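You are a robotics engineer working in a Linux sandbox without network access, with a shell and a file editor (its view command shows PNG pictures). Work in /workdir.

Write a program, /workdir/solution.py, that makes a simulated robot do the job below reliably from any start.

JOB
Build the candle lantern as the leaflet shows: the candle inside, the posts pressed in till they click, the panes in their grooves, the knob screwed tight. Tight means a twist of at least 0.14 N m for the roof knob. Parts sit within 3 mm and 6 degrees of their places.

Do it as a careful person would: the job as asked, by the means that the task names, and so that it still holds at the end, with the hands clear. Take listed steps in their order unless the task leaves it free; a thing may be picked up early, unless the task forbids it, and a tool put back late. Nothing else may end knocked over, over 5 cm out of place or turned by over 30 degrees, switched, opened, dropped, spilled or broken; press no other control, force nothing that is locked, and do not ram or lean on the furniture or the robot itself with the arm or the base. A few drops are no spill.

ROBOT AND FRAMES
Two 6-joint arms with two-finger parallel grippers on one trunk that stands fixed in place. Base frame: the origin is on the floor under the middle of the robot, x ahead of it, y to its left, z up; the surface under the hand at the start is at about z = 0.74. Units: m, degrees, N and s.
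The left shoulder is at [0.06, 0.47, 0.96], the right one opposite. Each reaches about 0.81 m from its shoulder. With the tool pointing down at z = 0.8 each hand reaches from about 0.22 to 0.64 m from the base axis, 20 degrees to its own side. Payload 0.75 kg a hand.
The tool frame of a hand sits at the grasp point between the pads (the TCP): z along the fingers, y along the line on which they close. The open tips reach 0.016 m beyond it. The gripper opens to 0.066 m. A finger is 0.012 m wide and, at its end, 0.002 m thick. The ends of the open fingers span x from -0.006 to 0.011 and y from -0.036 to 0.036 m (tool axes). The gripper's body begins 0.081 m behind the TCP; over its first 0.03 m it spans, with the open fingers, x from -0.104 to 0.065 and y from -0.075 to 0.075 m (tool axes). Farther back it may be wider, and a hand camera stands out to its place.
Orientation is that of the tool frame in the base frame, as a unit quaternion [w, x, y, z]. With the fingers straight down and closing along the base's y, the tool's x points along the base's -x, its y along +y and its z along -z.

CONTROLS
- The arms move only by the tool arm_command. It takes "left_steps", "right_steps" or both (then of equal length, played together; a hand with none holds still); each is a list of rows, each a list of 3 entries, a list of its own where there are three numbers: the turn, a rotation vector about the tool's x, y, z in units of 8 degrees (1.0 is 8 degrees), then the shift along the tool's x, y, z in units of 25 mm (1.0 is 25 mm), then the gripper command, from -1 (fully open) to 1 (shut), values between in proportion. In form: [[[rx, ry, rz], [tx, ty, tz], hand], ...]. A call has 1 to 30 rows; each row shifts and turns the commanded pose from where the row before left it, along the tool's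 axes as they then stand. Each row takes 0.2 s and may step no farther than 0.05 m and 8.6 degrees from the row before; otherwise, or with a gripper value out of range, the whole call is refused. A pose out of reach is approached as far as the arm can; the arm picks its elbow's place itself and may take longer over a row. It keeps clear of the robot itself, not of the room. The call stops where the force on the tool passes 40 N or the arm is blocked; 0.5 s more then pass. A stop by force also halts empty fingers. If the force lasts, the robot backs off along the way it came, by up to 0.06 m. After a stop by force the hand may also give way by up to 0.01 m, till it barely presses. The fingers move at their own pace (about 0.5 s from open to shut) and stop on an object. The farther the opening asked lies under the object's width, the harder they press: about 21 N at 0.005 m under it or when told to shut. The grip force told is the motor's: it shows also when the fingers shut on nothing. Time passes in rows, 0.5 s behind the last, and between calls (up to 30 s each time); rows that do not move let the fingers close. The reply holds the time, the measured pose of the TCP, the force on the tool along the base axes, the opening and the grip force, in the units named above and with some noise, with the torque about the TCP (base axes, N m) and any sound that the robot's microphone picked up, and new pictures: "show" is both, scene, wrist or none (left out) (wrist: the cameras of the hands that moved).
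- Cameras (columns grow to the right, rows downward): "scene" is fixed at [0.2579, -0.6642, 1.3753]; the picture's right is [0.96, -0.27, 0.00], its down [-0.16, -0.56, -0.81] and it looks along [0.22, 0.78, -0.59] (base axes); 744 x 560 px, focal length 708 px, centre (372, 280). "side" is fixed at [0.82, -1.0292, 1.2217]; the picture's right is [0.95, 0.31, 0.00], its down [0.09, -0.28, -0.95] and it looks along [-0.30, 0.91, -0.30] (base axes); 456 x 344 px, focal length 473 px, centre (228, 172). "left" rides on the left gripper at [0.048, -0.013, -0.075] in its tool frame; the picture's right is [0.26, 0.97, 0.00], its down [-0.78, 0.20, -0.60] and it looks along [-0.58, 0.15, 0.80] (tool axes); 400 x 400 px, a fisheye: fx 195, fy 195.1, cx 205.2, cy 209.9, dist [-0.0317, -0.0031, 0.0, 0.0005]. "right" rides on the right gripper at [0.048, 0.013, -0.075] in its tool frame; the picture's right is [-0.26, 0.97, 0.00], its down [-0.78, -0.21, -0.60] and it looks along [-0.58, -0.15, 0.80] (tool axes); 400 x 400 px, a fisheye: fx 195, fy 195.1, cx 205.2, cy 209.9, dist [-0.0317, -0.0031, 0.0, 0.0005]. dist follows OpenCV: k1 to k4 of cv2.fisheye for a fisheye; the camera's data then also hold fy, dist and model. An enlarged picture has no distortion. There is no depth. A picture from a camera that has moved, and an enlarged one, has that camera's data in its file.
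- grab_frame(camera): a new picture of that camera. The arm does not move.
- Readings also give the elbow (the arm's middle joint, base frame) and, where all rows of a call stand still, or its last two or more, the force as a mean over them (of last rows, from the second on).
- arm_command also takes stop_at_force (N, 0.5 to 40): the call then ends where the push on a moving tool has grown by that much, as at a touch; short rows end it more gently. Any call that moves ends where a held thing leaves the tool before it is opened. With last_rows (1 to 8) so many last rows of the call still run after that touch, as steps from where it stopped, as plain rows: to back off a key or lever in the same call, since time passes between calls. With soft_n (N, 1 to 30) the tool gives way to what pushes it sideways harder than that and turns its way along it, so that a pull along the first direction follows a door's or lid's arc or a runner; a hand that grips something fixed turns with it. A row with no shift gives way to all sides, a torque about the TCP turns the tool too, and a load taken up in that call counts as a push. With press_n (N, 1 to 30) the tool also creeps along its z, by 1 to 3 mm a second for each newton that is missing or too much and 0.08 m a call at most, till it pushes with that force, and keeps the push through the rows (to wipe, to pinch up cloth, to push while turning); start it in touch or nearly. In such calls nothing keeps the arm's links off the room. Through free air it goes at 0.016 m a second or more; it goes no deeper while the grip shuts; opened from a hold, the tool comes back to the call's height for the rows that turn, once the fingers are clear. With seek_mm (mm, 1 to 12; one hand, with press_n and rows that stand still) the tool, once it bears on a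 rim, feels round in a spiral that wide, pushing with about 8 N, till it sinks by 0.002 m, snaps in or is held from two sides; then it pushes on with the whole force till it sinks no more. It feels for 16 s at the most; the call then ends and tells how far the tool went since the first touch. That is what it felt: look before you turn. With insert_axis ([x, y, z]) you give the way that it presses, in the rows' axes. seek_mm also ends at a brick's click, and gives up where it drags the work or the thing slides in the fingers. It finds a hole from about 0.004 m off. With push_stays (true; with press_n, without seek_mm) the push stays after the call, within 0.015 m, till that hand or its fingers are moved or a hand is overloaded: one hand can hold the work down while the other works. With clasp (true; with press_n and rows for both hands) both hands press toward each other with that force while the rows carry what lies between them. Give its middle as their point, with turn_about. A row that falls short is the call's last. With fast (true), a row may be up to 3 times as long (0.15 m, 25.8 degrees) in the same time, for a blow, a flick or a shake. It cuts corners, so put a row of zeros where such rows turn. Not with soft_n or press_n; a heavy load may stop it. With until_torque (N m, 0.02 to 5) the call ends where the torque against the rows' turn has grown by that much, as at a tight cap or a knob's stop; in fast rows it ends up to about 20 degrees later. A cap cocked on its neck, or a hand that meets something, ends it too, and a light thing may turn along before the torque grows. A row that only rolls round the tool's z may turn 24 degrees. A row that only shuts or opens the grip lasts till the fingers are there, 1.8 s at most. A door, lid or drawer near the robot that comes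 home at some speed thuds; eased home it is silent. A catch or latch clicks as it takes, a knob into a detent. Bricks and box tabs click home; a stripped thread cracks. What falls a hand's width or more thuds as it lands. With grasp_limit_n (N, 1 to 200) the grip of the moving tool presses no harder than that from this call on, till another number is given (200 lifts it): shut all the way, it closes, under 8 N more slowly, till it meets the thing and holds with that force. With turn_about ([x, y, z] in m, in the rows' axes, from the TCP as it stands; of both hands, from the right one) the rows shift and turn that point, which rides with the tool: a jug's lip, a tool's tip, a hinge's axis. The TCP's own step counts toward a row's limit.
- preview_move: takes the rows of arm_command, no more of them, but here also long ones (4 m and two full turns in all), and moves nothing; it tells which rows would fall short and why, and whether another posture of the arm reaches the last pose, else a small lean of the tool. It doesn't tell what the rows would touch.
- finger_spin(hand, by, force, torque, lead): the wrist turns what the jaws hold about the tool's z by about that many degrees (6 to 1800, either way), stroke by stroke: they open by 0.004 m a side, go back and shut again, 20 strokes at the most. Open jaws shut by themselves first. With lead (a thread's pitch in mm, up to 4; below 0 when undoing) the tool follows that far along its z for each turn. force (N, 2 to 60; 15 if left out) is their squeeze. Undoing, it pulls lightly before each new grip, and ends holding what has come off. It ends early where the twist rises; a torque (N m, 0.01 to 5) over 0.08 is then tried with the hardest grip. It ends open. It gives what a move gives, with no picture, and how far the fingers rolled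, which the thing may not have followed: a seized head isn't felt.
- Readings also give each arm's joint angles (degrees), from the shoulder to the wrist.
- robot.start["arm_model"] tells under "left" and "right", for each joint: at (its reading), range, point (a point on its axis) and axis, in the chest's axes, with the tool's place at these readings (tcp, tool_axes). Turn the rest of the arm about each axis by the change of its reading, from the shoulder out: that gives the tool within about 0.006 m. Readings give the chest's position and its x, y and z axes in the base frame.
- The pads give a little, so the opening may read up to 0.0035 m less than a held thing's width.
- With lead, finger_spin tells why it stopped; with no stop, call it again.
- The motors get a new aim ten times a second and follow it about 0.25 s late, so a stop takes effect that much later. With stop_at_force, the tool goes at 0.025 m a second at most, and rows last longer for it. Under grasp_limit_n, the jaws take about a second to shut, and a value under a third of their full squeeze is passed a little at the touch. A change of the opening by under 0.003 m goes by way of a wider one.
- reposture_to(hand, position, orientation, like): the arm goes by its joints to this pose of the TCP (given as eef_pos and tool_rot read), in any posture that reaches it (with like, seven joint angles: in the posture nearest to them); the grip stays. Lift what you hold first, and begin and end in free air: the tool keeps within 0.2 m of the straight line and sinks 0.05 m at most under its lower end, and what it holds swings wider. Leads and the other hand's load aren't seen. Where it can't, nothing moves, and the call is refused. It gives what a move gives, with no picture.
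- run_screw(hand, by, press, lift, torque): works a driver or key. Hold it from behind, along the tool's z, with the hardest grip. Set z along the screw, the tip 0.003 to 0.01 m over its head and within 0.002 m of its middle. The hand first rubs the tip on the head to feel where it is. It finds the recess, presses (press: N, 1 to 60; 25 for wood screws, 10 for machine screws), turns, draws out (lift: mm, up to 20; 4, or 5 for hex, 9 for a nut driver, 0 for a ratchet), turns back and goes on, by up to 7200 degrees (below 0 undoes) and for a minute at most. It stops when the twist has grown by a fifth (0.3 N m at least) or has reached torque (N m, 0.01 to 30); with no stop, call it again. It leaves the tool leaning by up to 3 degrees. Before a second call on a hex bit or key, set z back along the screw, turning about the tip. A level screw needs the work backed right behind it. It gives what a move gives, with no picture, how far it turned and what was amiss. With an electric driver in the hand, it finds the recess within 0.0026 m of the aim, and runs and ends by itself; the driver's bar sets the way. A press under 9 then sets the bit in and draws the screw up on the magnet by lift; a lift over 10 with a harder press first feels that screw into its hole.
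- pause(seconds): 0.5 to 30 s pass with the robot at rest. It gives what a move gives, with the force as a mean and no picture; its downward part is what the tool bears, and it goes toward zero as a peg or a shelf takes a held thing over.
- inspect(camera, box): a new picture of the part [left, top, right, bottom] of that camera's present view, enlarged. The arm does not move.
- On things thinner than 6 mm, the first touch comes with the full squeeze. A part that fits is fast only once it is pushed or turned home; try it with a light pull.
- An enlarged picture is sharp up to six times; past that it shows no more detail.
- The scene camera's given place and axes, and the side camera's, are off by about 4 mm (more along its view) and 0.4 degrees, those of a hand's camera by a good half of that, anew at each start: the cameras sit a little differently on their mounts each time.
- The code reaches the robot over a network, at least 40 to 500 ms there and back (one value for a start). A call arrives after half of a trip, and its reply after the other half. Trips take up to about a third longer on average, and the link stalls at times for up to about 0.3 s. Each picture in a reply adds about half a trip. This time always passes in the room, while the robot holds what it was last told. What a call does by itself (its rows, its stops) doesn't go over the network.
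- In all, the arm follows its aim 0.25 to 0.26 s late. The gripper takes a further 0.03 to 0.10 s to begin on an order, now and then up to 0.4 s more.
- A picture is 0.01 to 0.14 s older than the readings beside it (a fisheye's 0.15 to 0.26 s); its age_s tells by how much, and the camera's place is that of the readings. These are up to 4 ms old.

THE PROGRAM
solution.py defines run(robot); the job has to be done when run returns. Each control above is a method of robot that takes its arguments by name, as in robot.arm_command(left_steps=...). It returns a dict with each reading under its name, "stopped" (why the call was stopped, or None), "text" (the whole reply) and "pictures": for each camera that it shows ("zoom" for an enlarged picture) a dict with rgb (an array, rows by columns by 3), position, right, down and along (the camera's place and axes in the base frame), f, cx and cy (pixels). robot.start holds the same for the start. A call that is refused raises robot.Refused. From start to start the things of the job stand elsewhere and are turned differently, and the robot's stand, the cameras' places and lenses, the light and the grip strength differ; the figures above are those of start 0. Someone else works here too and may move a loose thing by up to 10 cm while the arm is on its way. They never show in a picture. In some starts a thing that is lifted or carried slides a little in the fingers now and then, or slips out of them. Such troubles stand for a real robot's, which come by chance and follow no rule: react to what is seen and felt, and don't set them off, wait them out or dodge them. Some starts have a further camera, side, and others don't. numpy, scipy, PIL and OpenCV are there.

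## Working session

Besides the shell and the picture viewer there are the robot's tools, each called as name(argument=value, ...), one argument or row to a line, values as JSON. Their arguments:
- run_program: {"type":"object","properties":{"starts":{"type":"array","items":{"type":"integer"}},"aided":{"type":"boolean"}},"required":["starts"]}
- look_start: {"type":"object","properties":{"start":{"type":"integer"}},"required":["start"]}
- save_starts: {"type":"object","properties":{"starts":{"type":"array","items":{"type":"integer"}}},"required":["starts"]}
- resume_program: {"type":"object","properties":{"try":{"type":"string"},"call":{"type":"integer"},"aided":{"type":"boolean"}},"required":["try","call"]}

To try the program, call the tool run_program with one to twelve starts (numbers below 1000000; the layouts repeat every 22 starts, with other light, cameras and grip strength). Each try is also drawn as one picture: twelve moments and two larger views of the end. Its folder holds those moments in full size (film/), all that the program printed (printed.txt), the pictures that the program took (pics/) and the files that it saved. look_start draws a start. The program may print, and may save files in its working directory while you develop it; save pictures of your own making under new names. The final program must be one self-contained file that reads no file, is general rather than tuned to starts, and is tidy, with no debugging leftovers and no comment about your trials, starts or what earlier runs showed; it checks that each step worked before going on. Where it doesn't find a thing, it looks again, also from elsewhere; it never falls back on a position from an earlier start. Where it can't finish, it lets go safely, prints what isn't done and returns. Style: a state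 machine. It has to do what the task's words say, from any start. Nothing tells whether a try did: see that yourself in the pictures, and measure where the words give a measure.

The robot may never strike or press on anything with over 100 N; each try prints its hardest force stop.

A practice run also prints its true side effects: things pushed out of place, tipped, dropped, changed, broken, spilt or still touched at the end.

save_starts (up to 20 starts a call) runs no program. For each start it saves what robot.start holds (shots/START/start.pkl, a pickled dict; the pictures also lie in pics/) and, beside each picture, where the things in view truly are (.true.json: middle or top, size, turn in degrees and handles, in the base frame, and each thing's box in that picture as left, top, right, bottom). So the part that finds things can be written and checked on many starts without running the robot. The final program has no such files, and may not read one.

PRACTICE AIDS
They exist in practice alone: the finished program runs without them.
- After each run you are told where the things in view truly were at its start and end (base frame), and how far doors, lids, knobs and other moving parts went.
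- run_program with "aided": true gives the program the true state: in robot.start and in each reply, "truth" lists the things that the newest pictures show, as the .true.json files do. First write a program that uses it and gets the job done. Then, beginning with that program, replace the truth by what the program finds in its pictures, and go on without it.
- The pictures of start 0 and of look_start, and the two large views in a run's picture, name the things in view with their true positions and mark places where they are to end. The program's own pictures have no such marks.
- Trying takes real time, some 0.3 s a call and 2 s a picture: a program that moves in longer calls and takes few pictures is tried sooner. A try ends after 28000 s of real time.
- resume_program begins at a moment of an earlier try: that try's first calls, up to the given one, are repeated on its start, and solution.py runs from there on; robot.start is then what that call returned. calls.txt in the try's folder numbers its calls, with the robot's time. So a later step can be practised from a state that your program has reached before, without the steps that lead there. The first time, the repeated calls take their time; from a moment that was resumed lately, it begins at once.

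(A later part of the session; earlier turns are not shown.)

```bash
cd /workdir; cat src/30_vision.py src/50_world.py
```

```text
# ---------------------------------------------------------------- pictures and edge fitting

EDGE_TRUST = 0.5
WIDTHS = np.array([0.6, 0.45, 0.35])


class View:
    """A picture with its lens; T is the camera's pose (x right, y down, z along the view)."""

    def __init__(self, data):
        self.rgb = np.ascontiguousarray(data["rgb"])
        self.height, self.width = self.rgb.shape[:2]
        self.f = np.array([data["f"], data.get("fy", data["f"])])
        self.centre = np.array([data["cx"], data["cy"]]) - 0.5
        self.dist = data.get("dist") if data.get("model") == "fisheye" else None
        axes = np.array([data["right"], data["down"], data["along"]], float).T
        self.T = pose(data["position"], Rotation.from_matrix(axes).as_matrix())
        self.tone = cv2.GaussianBlur(np.sqrt(self.rgb.astype(np.float32) + 12) * 16, (0, 0), 0.7)
        self.blockers = []
        self.owner = self.q = None
        self._slopes = {}

    def _bent(self, theta):
        k, t2 = self.dist, theta * theta
        return theta * (1 + t2 * (k[0] + t2 * (k[1] + t2 * (k[2] + t2 * k[3]))))

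    def pixels(self, local):
        """Pixels of points given in the camera's frame."""
        if self.dist is None:
            return local[..., :2] / np.maximum(local[..., 2:], 1e-4) * self.f + self.centre
        r = np.maximum(np.hypot(local[..., :1], local[..., 1:2]), 1e-9)
        return local[..., :2] / r * self._bent(np.arctan2(r, local[..., 2:])) * self.f + self.centre

    def project(self, points):
        return self.pixels(apply(inv(self.T), points))

    def rays(self, pixels):
        xy = (np.asarray(pixels, float) - self.centre) / self.f
        z = np.ones_like(xy[..., :1])
        if self.dist is not None:
            r = np.maximum(np.linalg.norm(xy, axis=-1, keepdims=True), 1e-9)
            theta = r.copy()
            for _ in range(6):
                theta += r - self._bent(theta)
            xy, z = xy / r * np.sin(theta), np.cos(theta)
        return np.concatenate([xy, z], axis=-1) @ self.T[:3, :3].T

    def on_level(self, pixels, z):
        rays = self.rays(pixels)
        return self.T[:3, 3] + rays * (z - self.T[2, 3]) / np.minimum(rays[..., 2:], -1e-3)

    def shows(self, pixels, margin=4):
        ok = ((pixels > margin) & (pixels < (self.width - 1 - margin, self.height - 1 - margin))).all(axis=-1)
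        if self.dist is not None:
            ok &= np.linalg.norm(pixels - self.centre, axis=-1) < 0.49 * self.width
        return ok

    def box(self, points):
        """A box of the picture's proportions, within the picture, round those points."""
        pixels, size = self.project(points), np.array([self.width, self.height])
        share = np.clip(((pixels.max(0) - pixels.min(0) + 16) / size).max(), 1 / 6, 0.95 if self.dist is None else 0.7)
        corner = np.clip((pixels.max(0) + pixels.min(0) - share * size) / 2, 0, (1 - share) * size)
        return [int(a) for a in np.r_[corner, corner + share * size]]

    def slopes(self, blur):
        """The colour gradient's structure tensor (xx, xy, yy) at that blur."""
        if blur not in self._slopes:
            smooth = cv2.GaussianBlur(self.tone, (0, 0), blur)
            gx, gy = (cv2.Sobel(smooth, cv2.CV_32F, *d) * (0.125 * math.hypot(blur, 1)) for d in ((1, 0), (0, 1)))
            self._slopes[blur] = np.dstack([(gx * gx).sum(2), (gx * gy).sum(2), (gy * gy).sum(2)])
        return self._slopes[blur]


class Outline:
    """The edge points of some bodies that a view shows, in the frame of the group that they form."""

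    def __init__(self, view, group, T, others=(), margin=0.0):
        eye = view.T[:3, 3]
        placed = [(shape, T @ local) for shape, local in group]
        columns = []
        for k, (shape, local) in enumerate(group):
            points, tangents, weights, ids = shape.samples(apply(inv(T @ local), eye))
            columns.append((apply(local, points), tangents @ local[:3, :3].T, weights, ids + 10000 * k))
        self.view = view
        self.points, self.tangents, self.weights, self.ids = (np.concatenate(c) for c in zip(*columns))
        world = apply(T, self.points)
        keep = view.shows(view.project(world)) & (apply(inv(view.T), world)[:, 2] > 0.01)
        for k, (shape, where) in enumerate(placed + [body for body in others if not body[0].clear] + view.blockers):
            back = inv(where)
            keep[keep] = ~shape.hides(apply(back, world[keep]), apply(back, eye), margin * (k >= len(placed)))
        self._keep(keep)
        self.lay(T)
        self._keep(self.stretch > 0.2 * view.f[0] / np.linalg.norm(apply(T, self.points) - eye, axis=1))
        self.lay(T)

    def _keep(self, keep):
        self.points, self.tangents, self.weights, self.ids = (
            a[keep] for a in (self.points, self.tangents, self.weights, self.ids))

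    def __len__(self):
        return len(self.points)

    def at(self, T):
        return self.view.project(apply(T, self.points))

    def lay(self, T):
        self.pixels = self.at(T)
        along = self.view.project(apply(T, self.points + self.tangents * 1e-4)) - self.pixels
        self.stretch = np.linalg.norm(along, axis=1) / 1e-4
        self.along = along / np.maximum(self.stretch, 1e-9)[:, None] / 1e-4
        self.normals = self.along[:, ::-1] * (1, -1)

    def crowding(self, limit=2.5):
        """True where another edge runs alongside within so many pixels, so that the two blur together."""
        pairs = cKDTree(self.pixels).query_pairs(10, output_type="ndarray")
        a, b = pairs.T
        close = ((self.ids[a] != self.ids[b]) & (np.abs((self.along[a] * self.along[b]).sum(1)) > 0.95)
                 & (np.abs(((self.pixels[a] - self.pixels[b]) * self.normals[a]).sum(1)) < limit))
        crowded = np.zeros(len(self), bool)
        crowded[a[close]] = crowded[b[close]] = True
        return crowded

    def scores(self, poses, blur):
        """How well the picture's edges match the outline at each of the poses, from 0 to 1."""
        if len(self) < 5:
            return np.zeros(len(poses))
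        every = slice(None, None, 1 + len(self) // 260)
        local = inv(self.view.T) @ np.asarray(poses)
        pixels = self.view.pixels(self.points[every] @ local[:, :3, :3].transpose(0, 2, 1) + local[:, None, :3, 3])
        u = np.clip(np.rint(pixels[..., 0]).astype(int), 0, self.view.width - 1)
        v = np.clip(np.rint(pixels[..., 1]).astype(int), 0, self.view.height - 1)
        s = self.view.slopes(blur)[v, u]
        nx, ny = self.normals[every].T
        across = np.maximum(s[..., 0] * nx * nx + 2 * s[..., 1] * nx * ny + s[..., 2] * ny * ny, 0)
        total = s[..., 0] + s[..., 2] + 1e-6
        size = np.sqrt(across)
        return (size / (size + 6) * (across / total) ** 3) @ self.weights[every] / self.weights[every].sum()

    def find_edges(self, reach, floor=2.0):
        """For each point, the offsets along its normal and the strengths of the clearest edges nearby."""
        steps = np.arange(-reach - 1.5, reach + 1.6, 0.5)
        line = self.pixels[:, None] + steps[:, None] * self.normals[:, None]
        profile = 0
        for side in (-1.5, 0, 1.5):
            grid = (line + side * self.along[:, None]).astype(np.float32)
            profile = profile + cv2.remap(self.view.tone, grid, None, cv2.INTER_CUBIC,
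                                          borderMode=cv2.BORDER_REPLICATE) / 3
        slope = np.linalg.norm(profile[:, 2:] - profile[:, :-2], axis=2)
        before, here, after = slope[:, :-2], slope[:, 1:-1], slope[:, 2:]
        peak = (here >= before) & (here > after) & (here > floor)
        offsets = steps[2:-2] + 0.25 * (after - before) / np.maximum(2 * here - before - after, 1e-6)
        strengths = np.where(peak, here, 0)
        best = np.argsort(-strengths, axis=1)[:, :4]
        return np.take_along_axis(offsets, best, 1), np.take_along_axis(strengths, best, 1)


class Evidence:
    """The picture's edges near an outline, and the step toward them that they ask of the group."""

    def __init__(self, outline, reach):
        self.outline = outline
        self.weights = outline.weights * np.where(outline.crowding(), 0.3, 1.0)
        self.offsets, self.strengths = outline.find_edges(reach)

    def weigh(self, T, width):
        """Gives the information, the pull, and the weight of the points that lie on an edge."""
        o = self.outline
        camera = inv(o.view.T) @ T
        local = apply(camera, o.points)
        now = o.view.pixels(local)
        across = np.stack([((o.view.pixels(local + axis * 1e-5) - now) * o.normals).sum(1) / 1e-5
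                           for axis in camera[:3, :3].T], axis=1)
        J = np.hstack([across, np.cross(o.points, across)])
        misses = self.offsets - ((now - o.pixels) * o.normals).sum(1)[:, None]
        likely = self.strengths / (self.strengths + 8) * np.exp(-0.5 * (misses / width) ** 2)
        share = likely / (likely.sum(1, keepdims=True) + 0.06) * self.weights[:, None] * EDGE_TRUST
        hits = self.weights @ ((np.abs(misses) < 1.0) & (self.strengths > 0)).any(1)
        return J.T @ (J * share.sum(1)[:, None]), J.T @ (share * misses).sum(1), hits


class Fit:
    """A fitted pose, the number of outline points in view, the share of them on edges, and how clear these are."""

    def __init__(self, T, count=0, support=0.0, match=0.0):
        self.T, self.count, self.support, self.match = T, count, support, match


def refine(views, group, T, spread, others=(), reaches=(6, 4, 2.5, 2), play=(0,) * 6):
    """Fits a rigid group's pose to the edges.

    spread: how far it may lie from T along each of its own axes; play: a step that it may take besides.
    """
    prior, stiffness = T, np.linalg.inv(np.diag(np.square(spread)) + np.outer(play, play))
    for reach in reaches:
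        outlines = [Outline(view, group, T, others) for view in views]
        found = [Evidence(outline, reach) for outline in outlines if len(outline) >= 5]
        if not found:
            return Fit(T)
        for width in WIDTHS * reach:
            information, pull, hits = (sum(column) for column in zip(*(e.weigh(T, width) for e in found)))
            T = nudged(T, np.linalg.solve(information + stiffness, pull + stiffness @ gap(T, prior)))
    return Fit(T, sum(len(e.weights) for e in found), hits / sum(e.weights.sum() for e in found),
               mean_scores(outlines, [T], 1)[0])


def mean_scores(outlines, poses, blur, least=1):
    """The outlines' scores, weighed by their lengths; points short of the least number count as misses."""
    return sum(o.scores(poses, blur) * len(o) for o in outlines) / max(sum(len(o) for o in outlines), least)


def sweep(views, group, T, radius, step, yaws=(0.0,), others=(), blur=1.5):
    """The best match of the outline among level shifts and turns of T, and its score."""
    span = np.arange(-radius, radius + 1e-9, step)
    shifts = np.array([(x, y, 0) for x in span for y in span if math.hypot(x, y) < radius + step / 2])
    best = (-1.0, T)
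    for yaw in yaws:
        start = pose(T[:3, 3], rot_z(yaw) @ T[:3, :3])
        poses = np.repeat(start[None], len(shifts), axis=0)
        poses[:, :3, 3] += shifts
        scores = mean_scores([Outline(view, group, start, others) for view in views], poses, blur)
        if scores.max() > best[0]:
            best = (scores.max(), poses[scores.argmax()])
    return best[1], best[0]


# ---------------------------------------------------------------- what is known of the table

LEFT_WALL = 0.61
LEAFLET_FOOT = 0.725
LEAFLET_LEAN = 30 * DEG


class Thing:
    """A part or a rack. It rides with its parent, a thing or an arm, if it has one."""

    def __init__(self, kind, parent=None, at=(0, 0, 0)):
        self.kind, self.shape = kind, SHAPES[kind]
        self.parent, self.local = parent, pose(np.array(at) * MM)
        self.home, self.lost, self.nests = None, parent is None, ()
        self.hauled, self.failures, self.unsure = 0, [], False

    def put(self, T, parent=None):
        self.parent, self.lost = parent, False
        self.local = inv(self._frame()) @ T

    def lose(self, *nests):
        """It has to be looked for, on the table and in these nests: each a holder, or None, and a pose in it."""
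        self.put(self.T)
        self.lost, self.nests = True, nests

    def _frame(self):
        if self.parent is None:
            return np.eye(4)
        return self.parent.tool if isinstance(self.parent, Arm) else self.parent.T

    @property
    def T(self):
        return self._frame() @ self.local

    @property
    def root(self):
        return self.parent.root if isinstance(self.parent, Thing) else self


class World:
    """The kit, the large things first, and the table's near edge. A thing counts as lost until it is seen."""

    def __init__(self):
        self.kit = [Thing(kind) for kind in ("base", "frame", "roof", "post rack", "pane rack", "candle", "socket", "knob")]
        self.kit += [Thing("post", self.one("post rack"), (sx * RACK_SPAN, sy * RACK_SPAN, RACK_TOP)) for sx, sy in CORNERS]
        self.kit += [Thing("pane", self.one("pane rack"), (0, y, SLOT_FLOOR)) for y in SLOTS]
        self.edge = None

    @property
    def things(self):
        return [thing for thing in self.kit if not thing.root.lost]

    def lost(self):
        return [thing for thing in self.kit if thing.lost]

    def all(self, kind):
        return [thing for thing in self.things if thing.kind == kind]

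    def one(self, kind):
        return next(thing for thing in self.kit if thing.kind == kind)

    def roots(self):
        return [thing for thing in self.things if thing.parent is None]

    def children(self, parent):
        return [thing for thing in self.kit if thing.parent is parent]

    def members(self, root):
        return [thing for thing in self.kit if thing.root is root]

    def solids(self, without=()):
        return [(thing.shape, thing.T) for thing in self.things if thing not in without]

    def group(self, root, without=None, panes=False):
        """The shapes that ride rigidly with a thing, and everything else. Panes rattle, so they are mostly left out."""
        members = [thing for thing in self.members(root)
                   if thing is root or (panes or thing.kind != "pane") and thing is not without]
        back = inv(root.T)
        return [(thing.shape, back @ thing.T) for thing in members], self.solids(members)


def place_of(T):
    return np.array([T[0, 3], T[1, 3], yaw_of(T)])


def on_table(place):
    return upright(place[0], place[1], TABLE, place[2])


def box_distances(places, shape, points):
    """How far each of the points lies from the shape's outer box at each place (x, y, yaw)."""
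    x, y = (points[:, k] - places[..., k, None] for k in (0, 1))
    c, s = np.cos(places[..., 2, None]), np.sin(places[..., 2, None])
    hx, hy, _ = shape.corners.max(0)
    return np.hypot(np.maximum(np.abs(c * x + s * y) - hx, 0), np.maximum(np.abs(c * y - s * x) - hy, 0))


def clearance(bodies, obstacles):
    """The least distance between two lists of placed shapes, up to 5 cm."""
    least = 0.05
    for shape, T in bodies:
        for other, where in obstacles:
            if norm(apply(T, shape.middle) - apply(where, other.middle)) < shape.radius + other.radius + least:
                relative = inv(T) @ where
                least = min(least, shape.distance(apply(relative, np.vstack([other.points[::2], other.corners]))),
                            other.distance(apply(inv(relative), np.vstack([shape.points[::2], shape.corners]))))
    return least


def room_clearance(bodies):
    """The least distance of placed shapes from the leaflet's stand, the wall, the table or the robot's own plate."""
    points = np.vstack([apply(T, shape.corners) for shape, T in bodies])
    heights = points[:, 2] - TABLE
    stand = (LEAFLET_FOOT - points[:, 0]) * math.cos(LEAFLET_LEAN) + heights * math.sin(LEAFLET_LEAN)
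    return min(stand.min(), LEFT_WALL - points[:, 1].max(), heights.min(), clearance(bodies, [(PLATE, np.eye(4))]) - 0.008)


def aim_view(view, world):
    """Turns a hand camera's pose till the things' outlines lie roughly on the picture."""
    group = [(thing.shape, inv(view.T) @ thing.T) for thing in world.things if thing.kind != "pane"]
    span = np.arange(-8, 8.1, 0.7) * DEG
    turns = np.array([(x, y, z) for x in span for y in span for z in np.arange(-6, 6.1, 2) * DEG])
    poses = np.repeat(view.T[None], len(turns), axis=0)
    poses[:, :3, :3] = view.T[:3, :3] @ Rotation.from_rotvec(turns).as_matrix()
    start = poses[Outline(view, group, view.T).scores(poses, 2).argmax()]
    fit = refine([view], group, start, np.r_[[10 * MM] * 3, [3 * DEG] * 3], reaches=(6, 6, 4, 3))
    view.T = view.T @ inv(fit.T) @ view.T
    return fit


def calibrate(views, world, reaches=(5, 4, 3, 2, 2)):
    """Fits the cameras' flaws and the places of the things on the table to all views at once.

    Returns for each thing the share of its outline that lies on edges, view by view.
    """
    owners = list(dict.fromkeys(view.owner for view in views))
    roots = world.roots()
    spreads = ([owner.spread for owner in owners] + [view.owner.jitter for view in views]
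               + [np.array([0.05, 0.05, 0.5])] * len(roots))
    ends = np.cumsum([len(spread) for spread in spreads])
    place = {key: np.arange(end - len(spread), end) for key, spread, end in zip(owners + views + roots, spreads, ends)}
    stiffness = 1 / np.concatenate(spreads) ** 2
    level = np.eye(6)[:, [0, 1, 5]]
    softness = np.diag(np.r_[[0.2 * MM] * 3, [0.2 * DEG] * 3] ** 2)
    jitters = {view: gap(view.owner.camera_at(view.q), view.T) for view in views}
    supports = {}
    for reach in reaches:
        found = []
        for view in views:
            for root in roots:
                outline = Outline(view, *world.group(root)[:1], root.T, world.group(root)[1])
                if len(outline) >= 20:
                    found.append((view, root, Evidence(outline, reach)))
        levers = {view: np.stack([gap(view.owner.camera_at(view.q), view.owner.camera_at(view.q, view.owner.flaws + d))
                                  for d in np.eye(len(view.owner.spread)) * 1e-6], axis=1) / 1e-6 for view in views}
        for width in WIDTHS * reach:
            H = np.diag(stiffness)
            b = -stiffness * np.concatenate([owner.flaws for owner in owners] + [jitters[view] for view in views]
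                                            + [np.zeros(3 * len(roots))])
            supports = {root: [] for root in roots}
            for view, root, evidence in found:
                information, pull, hits = evidence.weigh(root.T, width)
                supports[root].append(hits / evidence.weights.sum())
                soften = np.linalg.inv(np.eye(6) + information @ softness) * min(1.0, supports[root][-1] / 0.7) ** 4
                seen = -adjoint(inv(root.T) @ view.T)
                J = np.hstack([seen @ levers[view], seen, level])
                index = np.r_[place[view.owner], place[view], place[root]]
                H[np.ix_(index, index)] += J.T @ soften @ information @ J
                b[index] += J.T @ soften @ pull
            step = np.linalg.solve(H, b)
            for owner in owners:
                owner.flaws = owner.flaws + step[place[owner]]
            for view in views:
                jitters[view] = jitters[view] + step[place[view]]
                view.T = nudged(view.owner.camera_at(view.q), jitters[view])
            for root in roots:
                root.put(nudged(root.T, level @ step[place[root]]))
    return supports
```

```bash
cd /workdir; cat src/55_find.py src/70_work.py
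```

```text
# ---------------------------------------------------------------- finding things

ON_TABLE = np.r_[0.01, 0.01, 0.3 * MM, 0.1 * DEG, 0.1 * DEG, 6 * DEG]
ASKEW = np.r_[5 * MM, 5 * MM, 5 * MM, 8 * DEG, 8 * DEG, 6 * DEG]
FOLDS = {"base": 4, "frame": 4, "roof": 4, "post rack": 4, "pane rack": 2}
PRESENT, FOUND = 0.36, 0.45
TILE = 0.075
TILES = [(x, y) for x in np.arange(0.27, 0.74, TILE) for y in np.arange(-0.31, 0.40, TILE)]


def alone(thing):
    return [(thing.shape, np.eye(4))]


def sits(fit, T):
    """Whether the fit shows a part resting level at T."""
    off = gap(T, fit.T)
    return fit.match > PRESENT and max(norm(off[:2]), abs(off[2])) < 4.5 * MM and norm(off[3:5]) < 3.5 * DEG


def seek(views, world, thing, T):
    """The fit of a part that rests at T, or else stands near it, perhaps high or askew."""
    group, others = alone(thing), world.solids([thing])
    fit = refine(views, group, T, ASKEW, others)
    print("  seek", thing.kind, round(fit.match, 2), fit.count, fmt(gap(T, fit.T)))  #D
    if sits(fit, T):
        return Fit(T, fit.count, fit.support, fit.match)
    starts = [sweep(views, group, lifted(T, lift), 0.012, 0.0015, others=others)[0] for lift in (0.0, 0.005)]
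    return max([fit] + [refine(views, group, start, ASKEW, others) for start in starts], key=lambda fit: fit.match)


def find(scanned, views, world, thing):
    """Looks for a lost thing on the table and in its nests, and puts it where it shows best."""
    may_lie, options = thing.kind in TOPPLED and thing.home is not None, []
    if thing.kind not in ("post", "pane"):
        for shape in [SHAPES[thing.kind]] + (TOPPLED[thing.kind][:1] if may_lie else []):
            thing.shape = shape
            options.append((search(scanned, views, world, thing), shape, None, PRESENT if may_lie else FOUND))
    thing.shape = SHAPES[thing.kind]
    for holder, local in thing.nests:
        if holder is None or not holder.root.lost:
            options.append((seek(views, world, thing, holder.T @ local if holder else local), thing.shape, holder, PRESENT))
    print("  find", thing.kind, [(round(float(fit.match), 2), holder and holder.kind) for fit, _, holder, _ in options])  #D
    options = [(fit, shape, holder) for fit, shape, holder, least in options if fit.match > least]
    if options:
        fit, thing.shape, holder = max(options, key=lambda option: option[0].match)
        thing.unsure = may_lie and holder is None
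        if thing.home is None or apart(fit.T, thing.T) > 0.03:
            thing.home = fit.T
        thing.put(fit.T if holder else on_table(place_of(fit.T)), holder)


def wick_score(view, shape, T):
    """How clearly the view shows a wick on a lying candle's top; middling as far as that is hidden."""
    wick, body = [(WICK, shape.stance)], [(shape, T)]
    share = len(Outline(view, wick, T, body)) / max(1, len(Outline(view, wick, T)))
    print("  wick", round(share, 2), round(sweep([view], wick, T, 0.002, 0.0003, others=body, blur=1)[1], 2))  #D
    return share * sweep([view], wick, T, 0.002, 0.0003, others=body, blur=1)[1] + (1 - share) * 0.25


def find_stance(views, world, thing):
    """Finds out from close views whether a round part stands or lies, and which way."""
    others, options = world.solids([thing]), []
    for shape in [SHAPES[thing.kind], *TOPPLED[thing.kind]]:
        group = [(shape, np.eye(4))]
        for yaw in np.arange(0, 360, 15) * DEG if 0 < shape.tilt < 3 else [0.0]:
            fits = [refine([view], group, sweep([view], group, thing.T, 0.016, 0.001, [yaw], others, 2.5)[0], ON_TABLE, others)
                    for view in views]
            options.append((np.mean([fit.support + fit.match for fit in fits]), shape, max(fits, key=lambda fit: fit.support)))
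        print("  stance", round(shape.tilt / DEG), max((round(float(s), 2), round(yaw_of(f.T) / DEG)) for s, o, f in options if o is shape))  #D
    score, shape, fit = max(options, key=lambda option: option[0])
    if score < 0.9:
        thing.lose()
        raise Trouble(f"the {thing.kind} cannot be made out on the table")
    thing.shape, thing.unsure = shape, False
    ways = [on_table(place_of(fit.T) + (0, 0, half)) for half in (0, math.pi)]
    lying_candle = thing.kind == "candle" and shape.tilt
    thing.put(max(ways, key=lambda T: sum(wick_score(view, shape, T) for view in views)) if lying_candle else ways[0])


def fair_share(group):
    """How many points of a group's outline must be in view for a match to be trusted."""
    return 0.3 * sum(len(shape.points) for shape, _ in group)


def candidates(views, world, thing):
    """For each tile of the table, the free place where the thing's outline matches the pictures best; the best first."""
    group, _ = world.group(thing, panes=True)
    if thing.kind in FOLDS:
        step, blur, yaws = 0.005, 2.5, np.arange(0, 360 / FOLDS[thing.kind], 9) * DEG
    else:
        step, blur, yaws = 0.003, 1.5, np.arange(0, 360, 24) * DEG if thing.shape.tilt else [0.0]
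    span = np.arange(step / 2, TILE, step) - TILE / 2
    found = []
    for tile in TILES:
        spots = np.array([(x, y) for x in span for y in span]) + tile
        for other in world.roots():
            spots = spots[box_distances(place_of(other.T), other.shape, spots) > thing.shape.corners.max(0)[:2].min() - 0.012]
        best = (0.0, None)
        for yaw in yaws if len(spots) else ():
            T = on_table((*tile, yaw))
            poses = np.repeat(T[None], len(spots), axis=0)
            poses[:, :2, 3] = spots
            scores = mean_scores([Outline(view, group, T) for view in views], poses, blur, fair_share(group))
            best = max(best, (scores.max(), poses[scores.argmax()]), key=lambda entry: entry[0])
        found += [best] if best[0] > 0 else []
    return [T for _, T in sorted(found, key=lambda entry: -entry[0])]


def search(scanned, views, world, thing):
    """The best fit in all the views of those places for a lost thing that the scanned views suggest.

    Edges on the rim of a known thing do not count, and a place near where it was last seen counts for more.
    """
    group, others = world.group(thing, panes=True)
    yaws = np.arange(-4, 5, 4) * DEG if thing.kind in FOLDS or thing.shape.tilt else [0.0]
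    fits = []
    for T in candidates(scanned, world, thing)[:12]:
        T, _ = sweep(scanned, group, T, 0.006, 0.0015, yaws)
        fit = refine(views, group, T, ON_TABLE, others, reaches=(3, 2))
        outlines = [Outline(view, group, fit.T, others, 4 * MM) for view in views]
        least = max(fair_share(group), 0.4 * sum(len(Outline(view, group, fit.T)) for view in views))
        if clearance([(thing.shape, fit.T)], others) > -3 * MM:
            near = thing.home is not None and apart(fit.T, thing.T) < 0.13
            fits.append(Fit(fit.T, fit.count, fit.support, mean_scores(outlines, [fit.T], 1, least)[0] + 0.06 * near))
    fits.sort(key=lambda fit: -fit.match)  #D
    if fits: print("  search", thing.kind, "%.2f/%.2f" % (fits[0].match, max([0] + [f.match for f in fits if apart(f.T, fits[0].T) > 0.015])), show(fits[0].T))  #D
    return max(fits, key=lambda fit: fit.match, default=Fit(thing.T))


def near_edge(views, world):
    """The x of the table's near edge."""
    line = Shape()
    line.line((0, -250, 0), (0, 350, 0))
    xs = np.arange(0.17, min(thing.T[0, 3] for thing in world.roots()), 0.001)
    scores = []
    for part in np.array_split(xs, 8):
        poses = [on_table((x, 0, 0)) for x in part]
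        outlines = [Outline(view, [(line, np.eye(4))], poses[len(poses) // 2], world.solids()) for view in views]
        scores += list(mean_scores(outlines, poses, 1))
    print("  edge", xs[np.argmax(scores)].round(3), np.round(np.max(scores), 2), np.round(np.max(np.array(scores)[np.abs(xs - xs[np.argmax(scores)]) > 0.008]), 2))  #D
    return float(xs[np.argmax(scores)])


# ---------------------------------------------------------------- handling

FIRM_HOLD = np.r_[1.5 * MM, 0.8 * MM, 0.8 * MM, 0.3 * DEG, 0.5 * DEG, 0.3 * DEG]
LOOSE_HOLD = np.r_[3 * MM, 0.8 * MM, 3 * MM, 0.3 * DEG, 4 * DEG, 0.3 * DEG]
SLIDES = np.array([(along, across) for along in np.arange(-8, 29, 1.5) for across in np.arange(-8, 8.1, 1.0)]) * MM
WORK_AREA = np.array([(x, y, z) for x in (0.24, 0.72) for y in (-0.3, 0.36) for z in (TABLE, TABLE + 0.11)])
# Where each hand may wait: x, y and heading.
RESTS = {"left": ((0.28, 0.48, 0), (0.45, 0.48, 0)), "right": ((0.25, -0.70, -50), (0.11, -0.76, -80), (0.50, -0.55, 0))}
# Where the left hand looks from: x, y, z, heading, pitch and roll. The right hand mirrors it.
SURVEY = ((0.40, 0.22, 0.99, 0, 25, 0), (0.50, 0.16, 0.97, -35, 15, 0), (0.36, 0.10, 1.00, 40, 30, 0),
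          (0.47, 0.02, 0.98, 5, 35, 0), (0.33, 0.03, 0.98, -30, 15, 0), (0.54, 0.24, 1.00, 30, 5, 0),
          (0.42, 0.14, 1.02, -55, 25, 0), (0.50, 0.08, 0.93, 0, 25, 145), (0.50, 0.08, 0.93, 0, 25, -145))


def top_of(thing):
    return apply(thing.T, thing.shape.corners)[:, 2].max() + (0.009 if thing.kind in ("post", "roof") else 0)


def rest_pose(arm, eye):
    """The place to wait in which the arm hides the least of the table from that eye."""
    def hidden(T):
        tiles = np.array([(x, y, TABLE) for x, y in TILES])
        return np.any([shape.hides(apply(inv(where), tiles), apply(inv(where), eye))
                       for shape, where in arm.solids(arm.joints(T))], axis=0).sum() // 4
    return min((pose((x, y, 1.0), pointing(heading * DEG)) for x, y, heading in RESTS[arm.name]), key=hidden)


def slid_fit(views, shape, grasped, tool, others):
    """The best fit of a held part among all the ways in which it may have slid down and swung between the pads.

    The roof is held by its round chimney, so it may also have spun.
    """
    group, spins = [(shape, grasped)], np.arange(-12, 13, 4) * DEG if shape is SHAPES["roof"] else np.zeros(1)
    down = unit(-tool[2, :3] * (1, 0, 1))
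    shifts = SLIDES @ np.array([down, np.cross((0, 1, 0), down)])
    starts = []
    for band in np.arange(-28, 29, 4):
        poses = tool @ np.array([pose(R=rot_y((band + tip) * DEG)) for tip in (-4 / 3, 0, 4 / 3)]).repeat(len(shifts), 0)
        poses[:, :3, 3] += np.tile(shifts, (3, 1)) @ tool[:3, :3].T
        outlines = [Outline(view, group, tool @ pose(down * 0.008, rot_y(band * DEG)), others) for view in views]
        for spin in (spun(grasped, angle) @ inv(grasped) for angle in spins):
            scores = mean_scores(outlines, poses @ spin, 2)
            starts.append((scores.max(), poses[scores.argmax()] @ spin))
    starts.sort(key=lambda start: -start[0])
    return max((refine(views, group, T, LOOSE_HOLD, others, play=adjoint(grasped)[:, 5] * spins.max() / 4)
                for _, T in starts[:6]), key=lambda fit: fit.match)


class Worker:
    """The two arms, the room's camera and the picture of the table that they share."""

    def __init__(self, robot):
        self.robot = robot
        self.arms = [Arm(robot, "left"), Arm(robot, "right")]
        self.scene = Watcher(robot, "scene", self.arms)
        self.rests = {arm: rest_pose(arm, View(robot.start["pictures"]["scene"]).T[:3, 3]) for arm in self.arms}
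        self.world = World()
        self.troubles = 0

    def other(self, arm):
        return self.arms[arm is self.arms[0]]

    def park(self, arm):
        if apart(arm.tool, self.rests[arm]) > 0.05:
            arm.follow(plan_path(self.world, arm, self.rests[arm], 0.04))

    def travel(self, arm, goal):
        self.park(self.other(arm))
        arm.follow(plan_path(self.world, arm, goal, 0.025 if arm.held else 0.04))

    def rise(self, arm, height, pace=0.01):
        arm.glide(within_reach(arm, lifted(arm.tool, height)), pace, free=False)

    def scene_view(self):
        return self.scene.zoom(self.scene.look(), WORK_AREA)

    def overview(self):
        """The work area as the room's camera sees it, with both arms out of the way."""
        for arm in self.arms:
            self.park(arm)
        return self.scene_view()

    def survey_views(self, arm, stations=SURVEY):
        views = []
        for x, y, z, heading, pitch, roll in stations:
            point = (x, y * arm.side, z)
            T = pose(point, pointing(arm.heading_to(point) + heading * DEG * arm.side, pitch * DEG))
            T = within_reach(arm, spun(T, roll * DEG))
            while clearance(arm.hand_solids(T, arm.asked), self.world.solids()) < 0.04:
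                T = within_reach(arm, lifted(T, 0.02))
            self.travel(arm, T)
            views.append(arm.look())
        return views

    def look_round(self):
        """Views by the room's camera and by each empty hand; after each further trouble from other stations."""
        views, first = [self.overview()], 1 + 3 * max(0, self.troubles - 1)
        dev_snap(self, views[0])  #D
        for arm in self.arms:
            views += [] if arm.held else self.survey_views(arm, [SURVEY[(first + k) % 7] for k in range(3)])
        return views

    def review(self, scanned, views):
        """Checks each thing on the table against the views, and searches the scanned ones for those that are lost."""
        world = self.world
        for thing in world.roots():
            group, others = world.group(thing)
            fit = refine(views, group, thing.T, ON_TABLE, others)
            print("  review", thing.kind, round(fit.match, 2), fit.count, fmt(gap(thing.T, fit.T)))  #D
            if fit.match > PRESENT:
                thing.put(on_table(place_of(fit.T)))
            elif fit.count > 20:
                thing.lose()
        for thing in world.lost():
            find(scanned, views, world, thing)

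    def map_table(self, fixed, moving):
        """Finds the flaws of the arms and cameras from the things, and more things from the mended views."""
        world, views = self.world, fixed + moving
        for _ in range(3):
            for view in moving:
                aim_view(view, world)
            for thing, supports in calibrate(views, world).items():
                if thing.kind not in FOLDS or np.median(supports or [0]) < 0.65:
                    thing.lose((None, thing.T))
            missing = [thing for thing in world.lost() if thing.kind in FOLDS]
            self.review(fixed + moving[2::3], views)
            if all(thing.lost for thing in missing):
                break
        supports = calibrate(views, world, reaches=(3, 2))
        print("  supports", {t.kind: round(float(np.median(s)), 2) for t, s in supports.items() if s})  #D
        return views

    def check_neighbours(self, view, thing):
        """Makes sure that the things which the view shows large still stand where they did."""
        for other in self.world.roots():
            if other is not thing.root and other.shape.radius > 0.1 * norm(other.T[:3, 3] - view.T[:3, 3]):
                group, others = self.world.group(other)
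                fit = refine([view], group, other.T, ON_TABLE, others)
                if fit.count: print("  other", other.kind, round(fit.match, 2), fit.count)  #D
                if fit.count > 40 and fit.match < 0.25:
                    raise Trouble(f"the {other.kind} is not where it was")

    def track(self, views, thing, without=None):
        """Brings the place of a thing on the table, with all that rides on it, up to date."""
        root = thing.root
        group, others = self.world.group(root, without)
        fit = refine(views, group, root.T, ON_TABLE, others)
        for _ in range(2):
            if fit.support < 0.6 or fit.match < PRESENT:
                start, _ = sweep(views, group, fit.T, 0.02, 0.001, np.arange(-9, 10, 3) * DEG, others)
                fit = max(fit, refine(views, group, start, ON_TABLE, others), key=lambda f: f.match)
        print("  track", root.kind, round(fit.support, 2), round(fit.match, 2), fit.count, fmt(gap(root.T, fit.T)))  #D
        if fit.support < 0.45 or fit.match < PRESENT or fit.count < 15:
            raise Trouble(f"the {root.kind} is not where it was")
        root.put(on_table(place_of(fit.T)))

    def check_grip(self, arm):
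        if not GRIPS[arm.held.kind].holds(arm.opening):
            raise Trouble(f"the {arm.held.kind} has left the fingers")

    def check_hold(self, arm, views):
        """Brings the held part's place in the fingers up to date; it may have slid or tipped between the pads."""
        self.check_grip(arm)
        thing = arm.held
        others, spin = self.world.solids([thing]), adjoint(arm.grasped)[:, 5] * 2 * DEG * (thing.kind == "roof")
        fit = refine(views, [(thing.shape, arm.grasped)], arm.tool, FIRM_HOLD, others, (8, 6, 4, 2.5, 2), spin)
        print("  hold", round(fit.support, 2), round(fit.match, 2), fit.count, fmt(gap(arm.tool, fit.T)), round(arm.opening * 1000, 1))  #D
        if fit.support < 0.8:
            slid = slid_fit(views, thing.shape, arm.grasped, arm.tool, others)
            print("   slid?", round(slid.support, 2), round(slid.match, 2), fmt(gap(arm.tool, slid.T)))  #D
            if slid.support > max(0.6, fit.support + 0.08) and slid.match > fit.match:
                fit, arm.grasped = slid, inv(arm.tool) @ slid.T @ arm.grasped
                thing.put(arm.tool @ arm.grasped, arm)
                return fit
        thing.put(fit.T @ arm.grasped, arm)
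        return fit

    def pinch(self, carry):
        """Goes over the part, looks where it is, comes down and shuts the fingers on it."""
        thing, arm, grip = carry.thing, carry.arm, carry.grip
        height = max(0.04, top_of(thing) + 0.035 - (thing.T @ carry.grasp)[2, 3])
        arm.asked = grip.opening
        self.travel(arm, within_reach(arm, lifted(thing.T @ carry.grasp, height)))
        view = arm.look()
        self.track([view], thing)
        if not self.troubles:
            self.check_neighbours(view, thing)
        arm.settle(within_reach(arm, lifted(thing.T @ carry.grasp, height - 0.012)), 2 * MM, 3 * MM, tries=2)
        miss = arm.settle(thing.T @ carry.grasp, 0.8 * MM, 1.5 * MM, tries=3)
        if norm(miss) > 6 * MM:
            raise Trouble(f"the hand does not get to the {thing.kind}")
        if thing.kind == "base":
            arm.glide(thing.T @ carry.grasp, free=False, push=-grip.push * UP)
            miss = gap(thing.T @ carry.grasp, arm.tool)[:3]  #D
        arm.grip(0.0, grasp_limit_n=200)
        print("  pinch", thing.kind, "miss", (miss * 1000).round(1), "opening %.1f" % (arm.opening * 1000))  #D
        if not grip.holds(arm.opening):
            raise Trouble(f"the fingers missed the {thing.kind}")

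    def take(self, carry):
        thing, arm = carry.thing, carry.arm
        self.pinch(carry)
        off = gap(arm.tool, thing.T @ carry.grasp) * (1, 0, 1, 0, 1, thing.kind == "roof")
        arm.held, arm.grasped = thing, nudged(np.eye(4), off) @ inv(carry.grasp)
        thing.put(arm.tool @ arm.grasped, arm)

    def back_off(self, arm):
        """Takes a hand up from whatever it touches. It keeps a part that it still holds."""
        if arm.held and not GRIPS[arm.held.kind].holds(arm.opening):
            arm.held.lose()
            arm.held = None
        if apart(arm.tool, self.rests[arm]) > 0.05:
            arm.friction = Friction()
            arm.relax()
            if not arm.held:
                arm.grip(max(arm.asked, arm.opening + 0.012))
            self.rise(arm, 0.05)

    def withdraw(self, carry):
        """Opens the fingers and draws them up clear of the part."""
        arm = carry.arm
        arm.relax()
        arm.grip(carry.grip.opening)
        arm.held = None
        self.rise(arm, max(0.03, top_of(carry.thing) + 0.045 - arm.tool[2, 3]))
```

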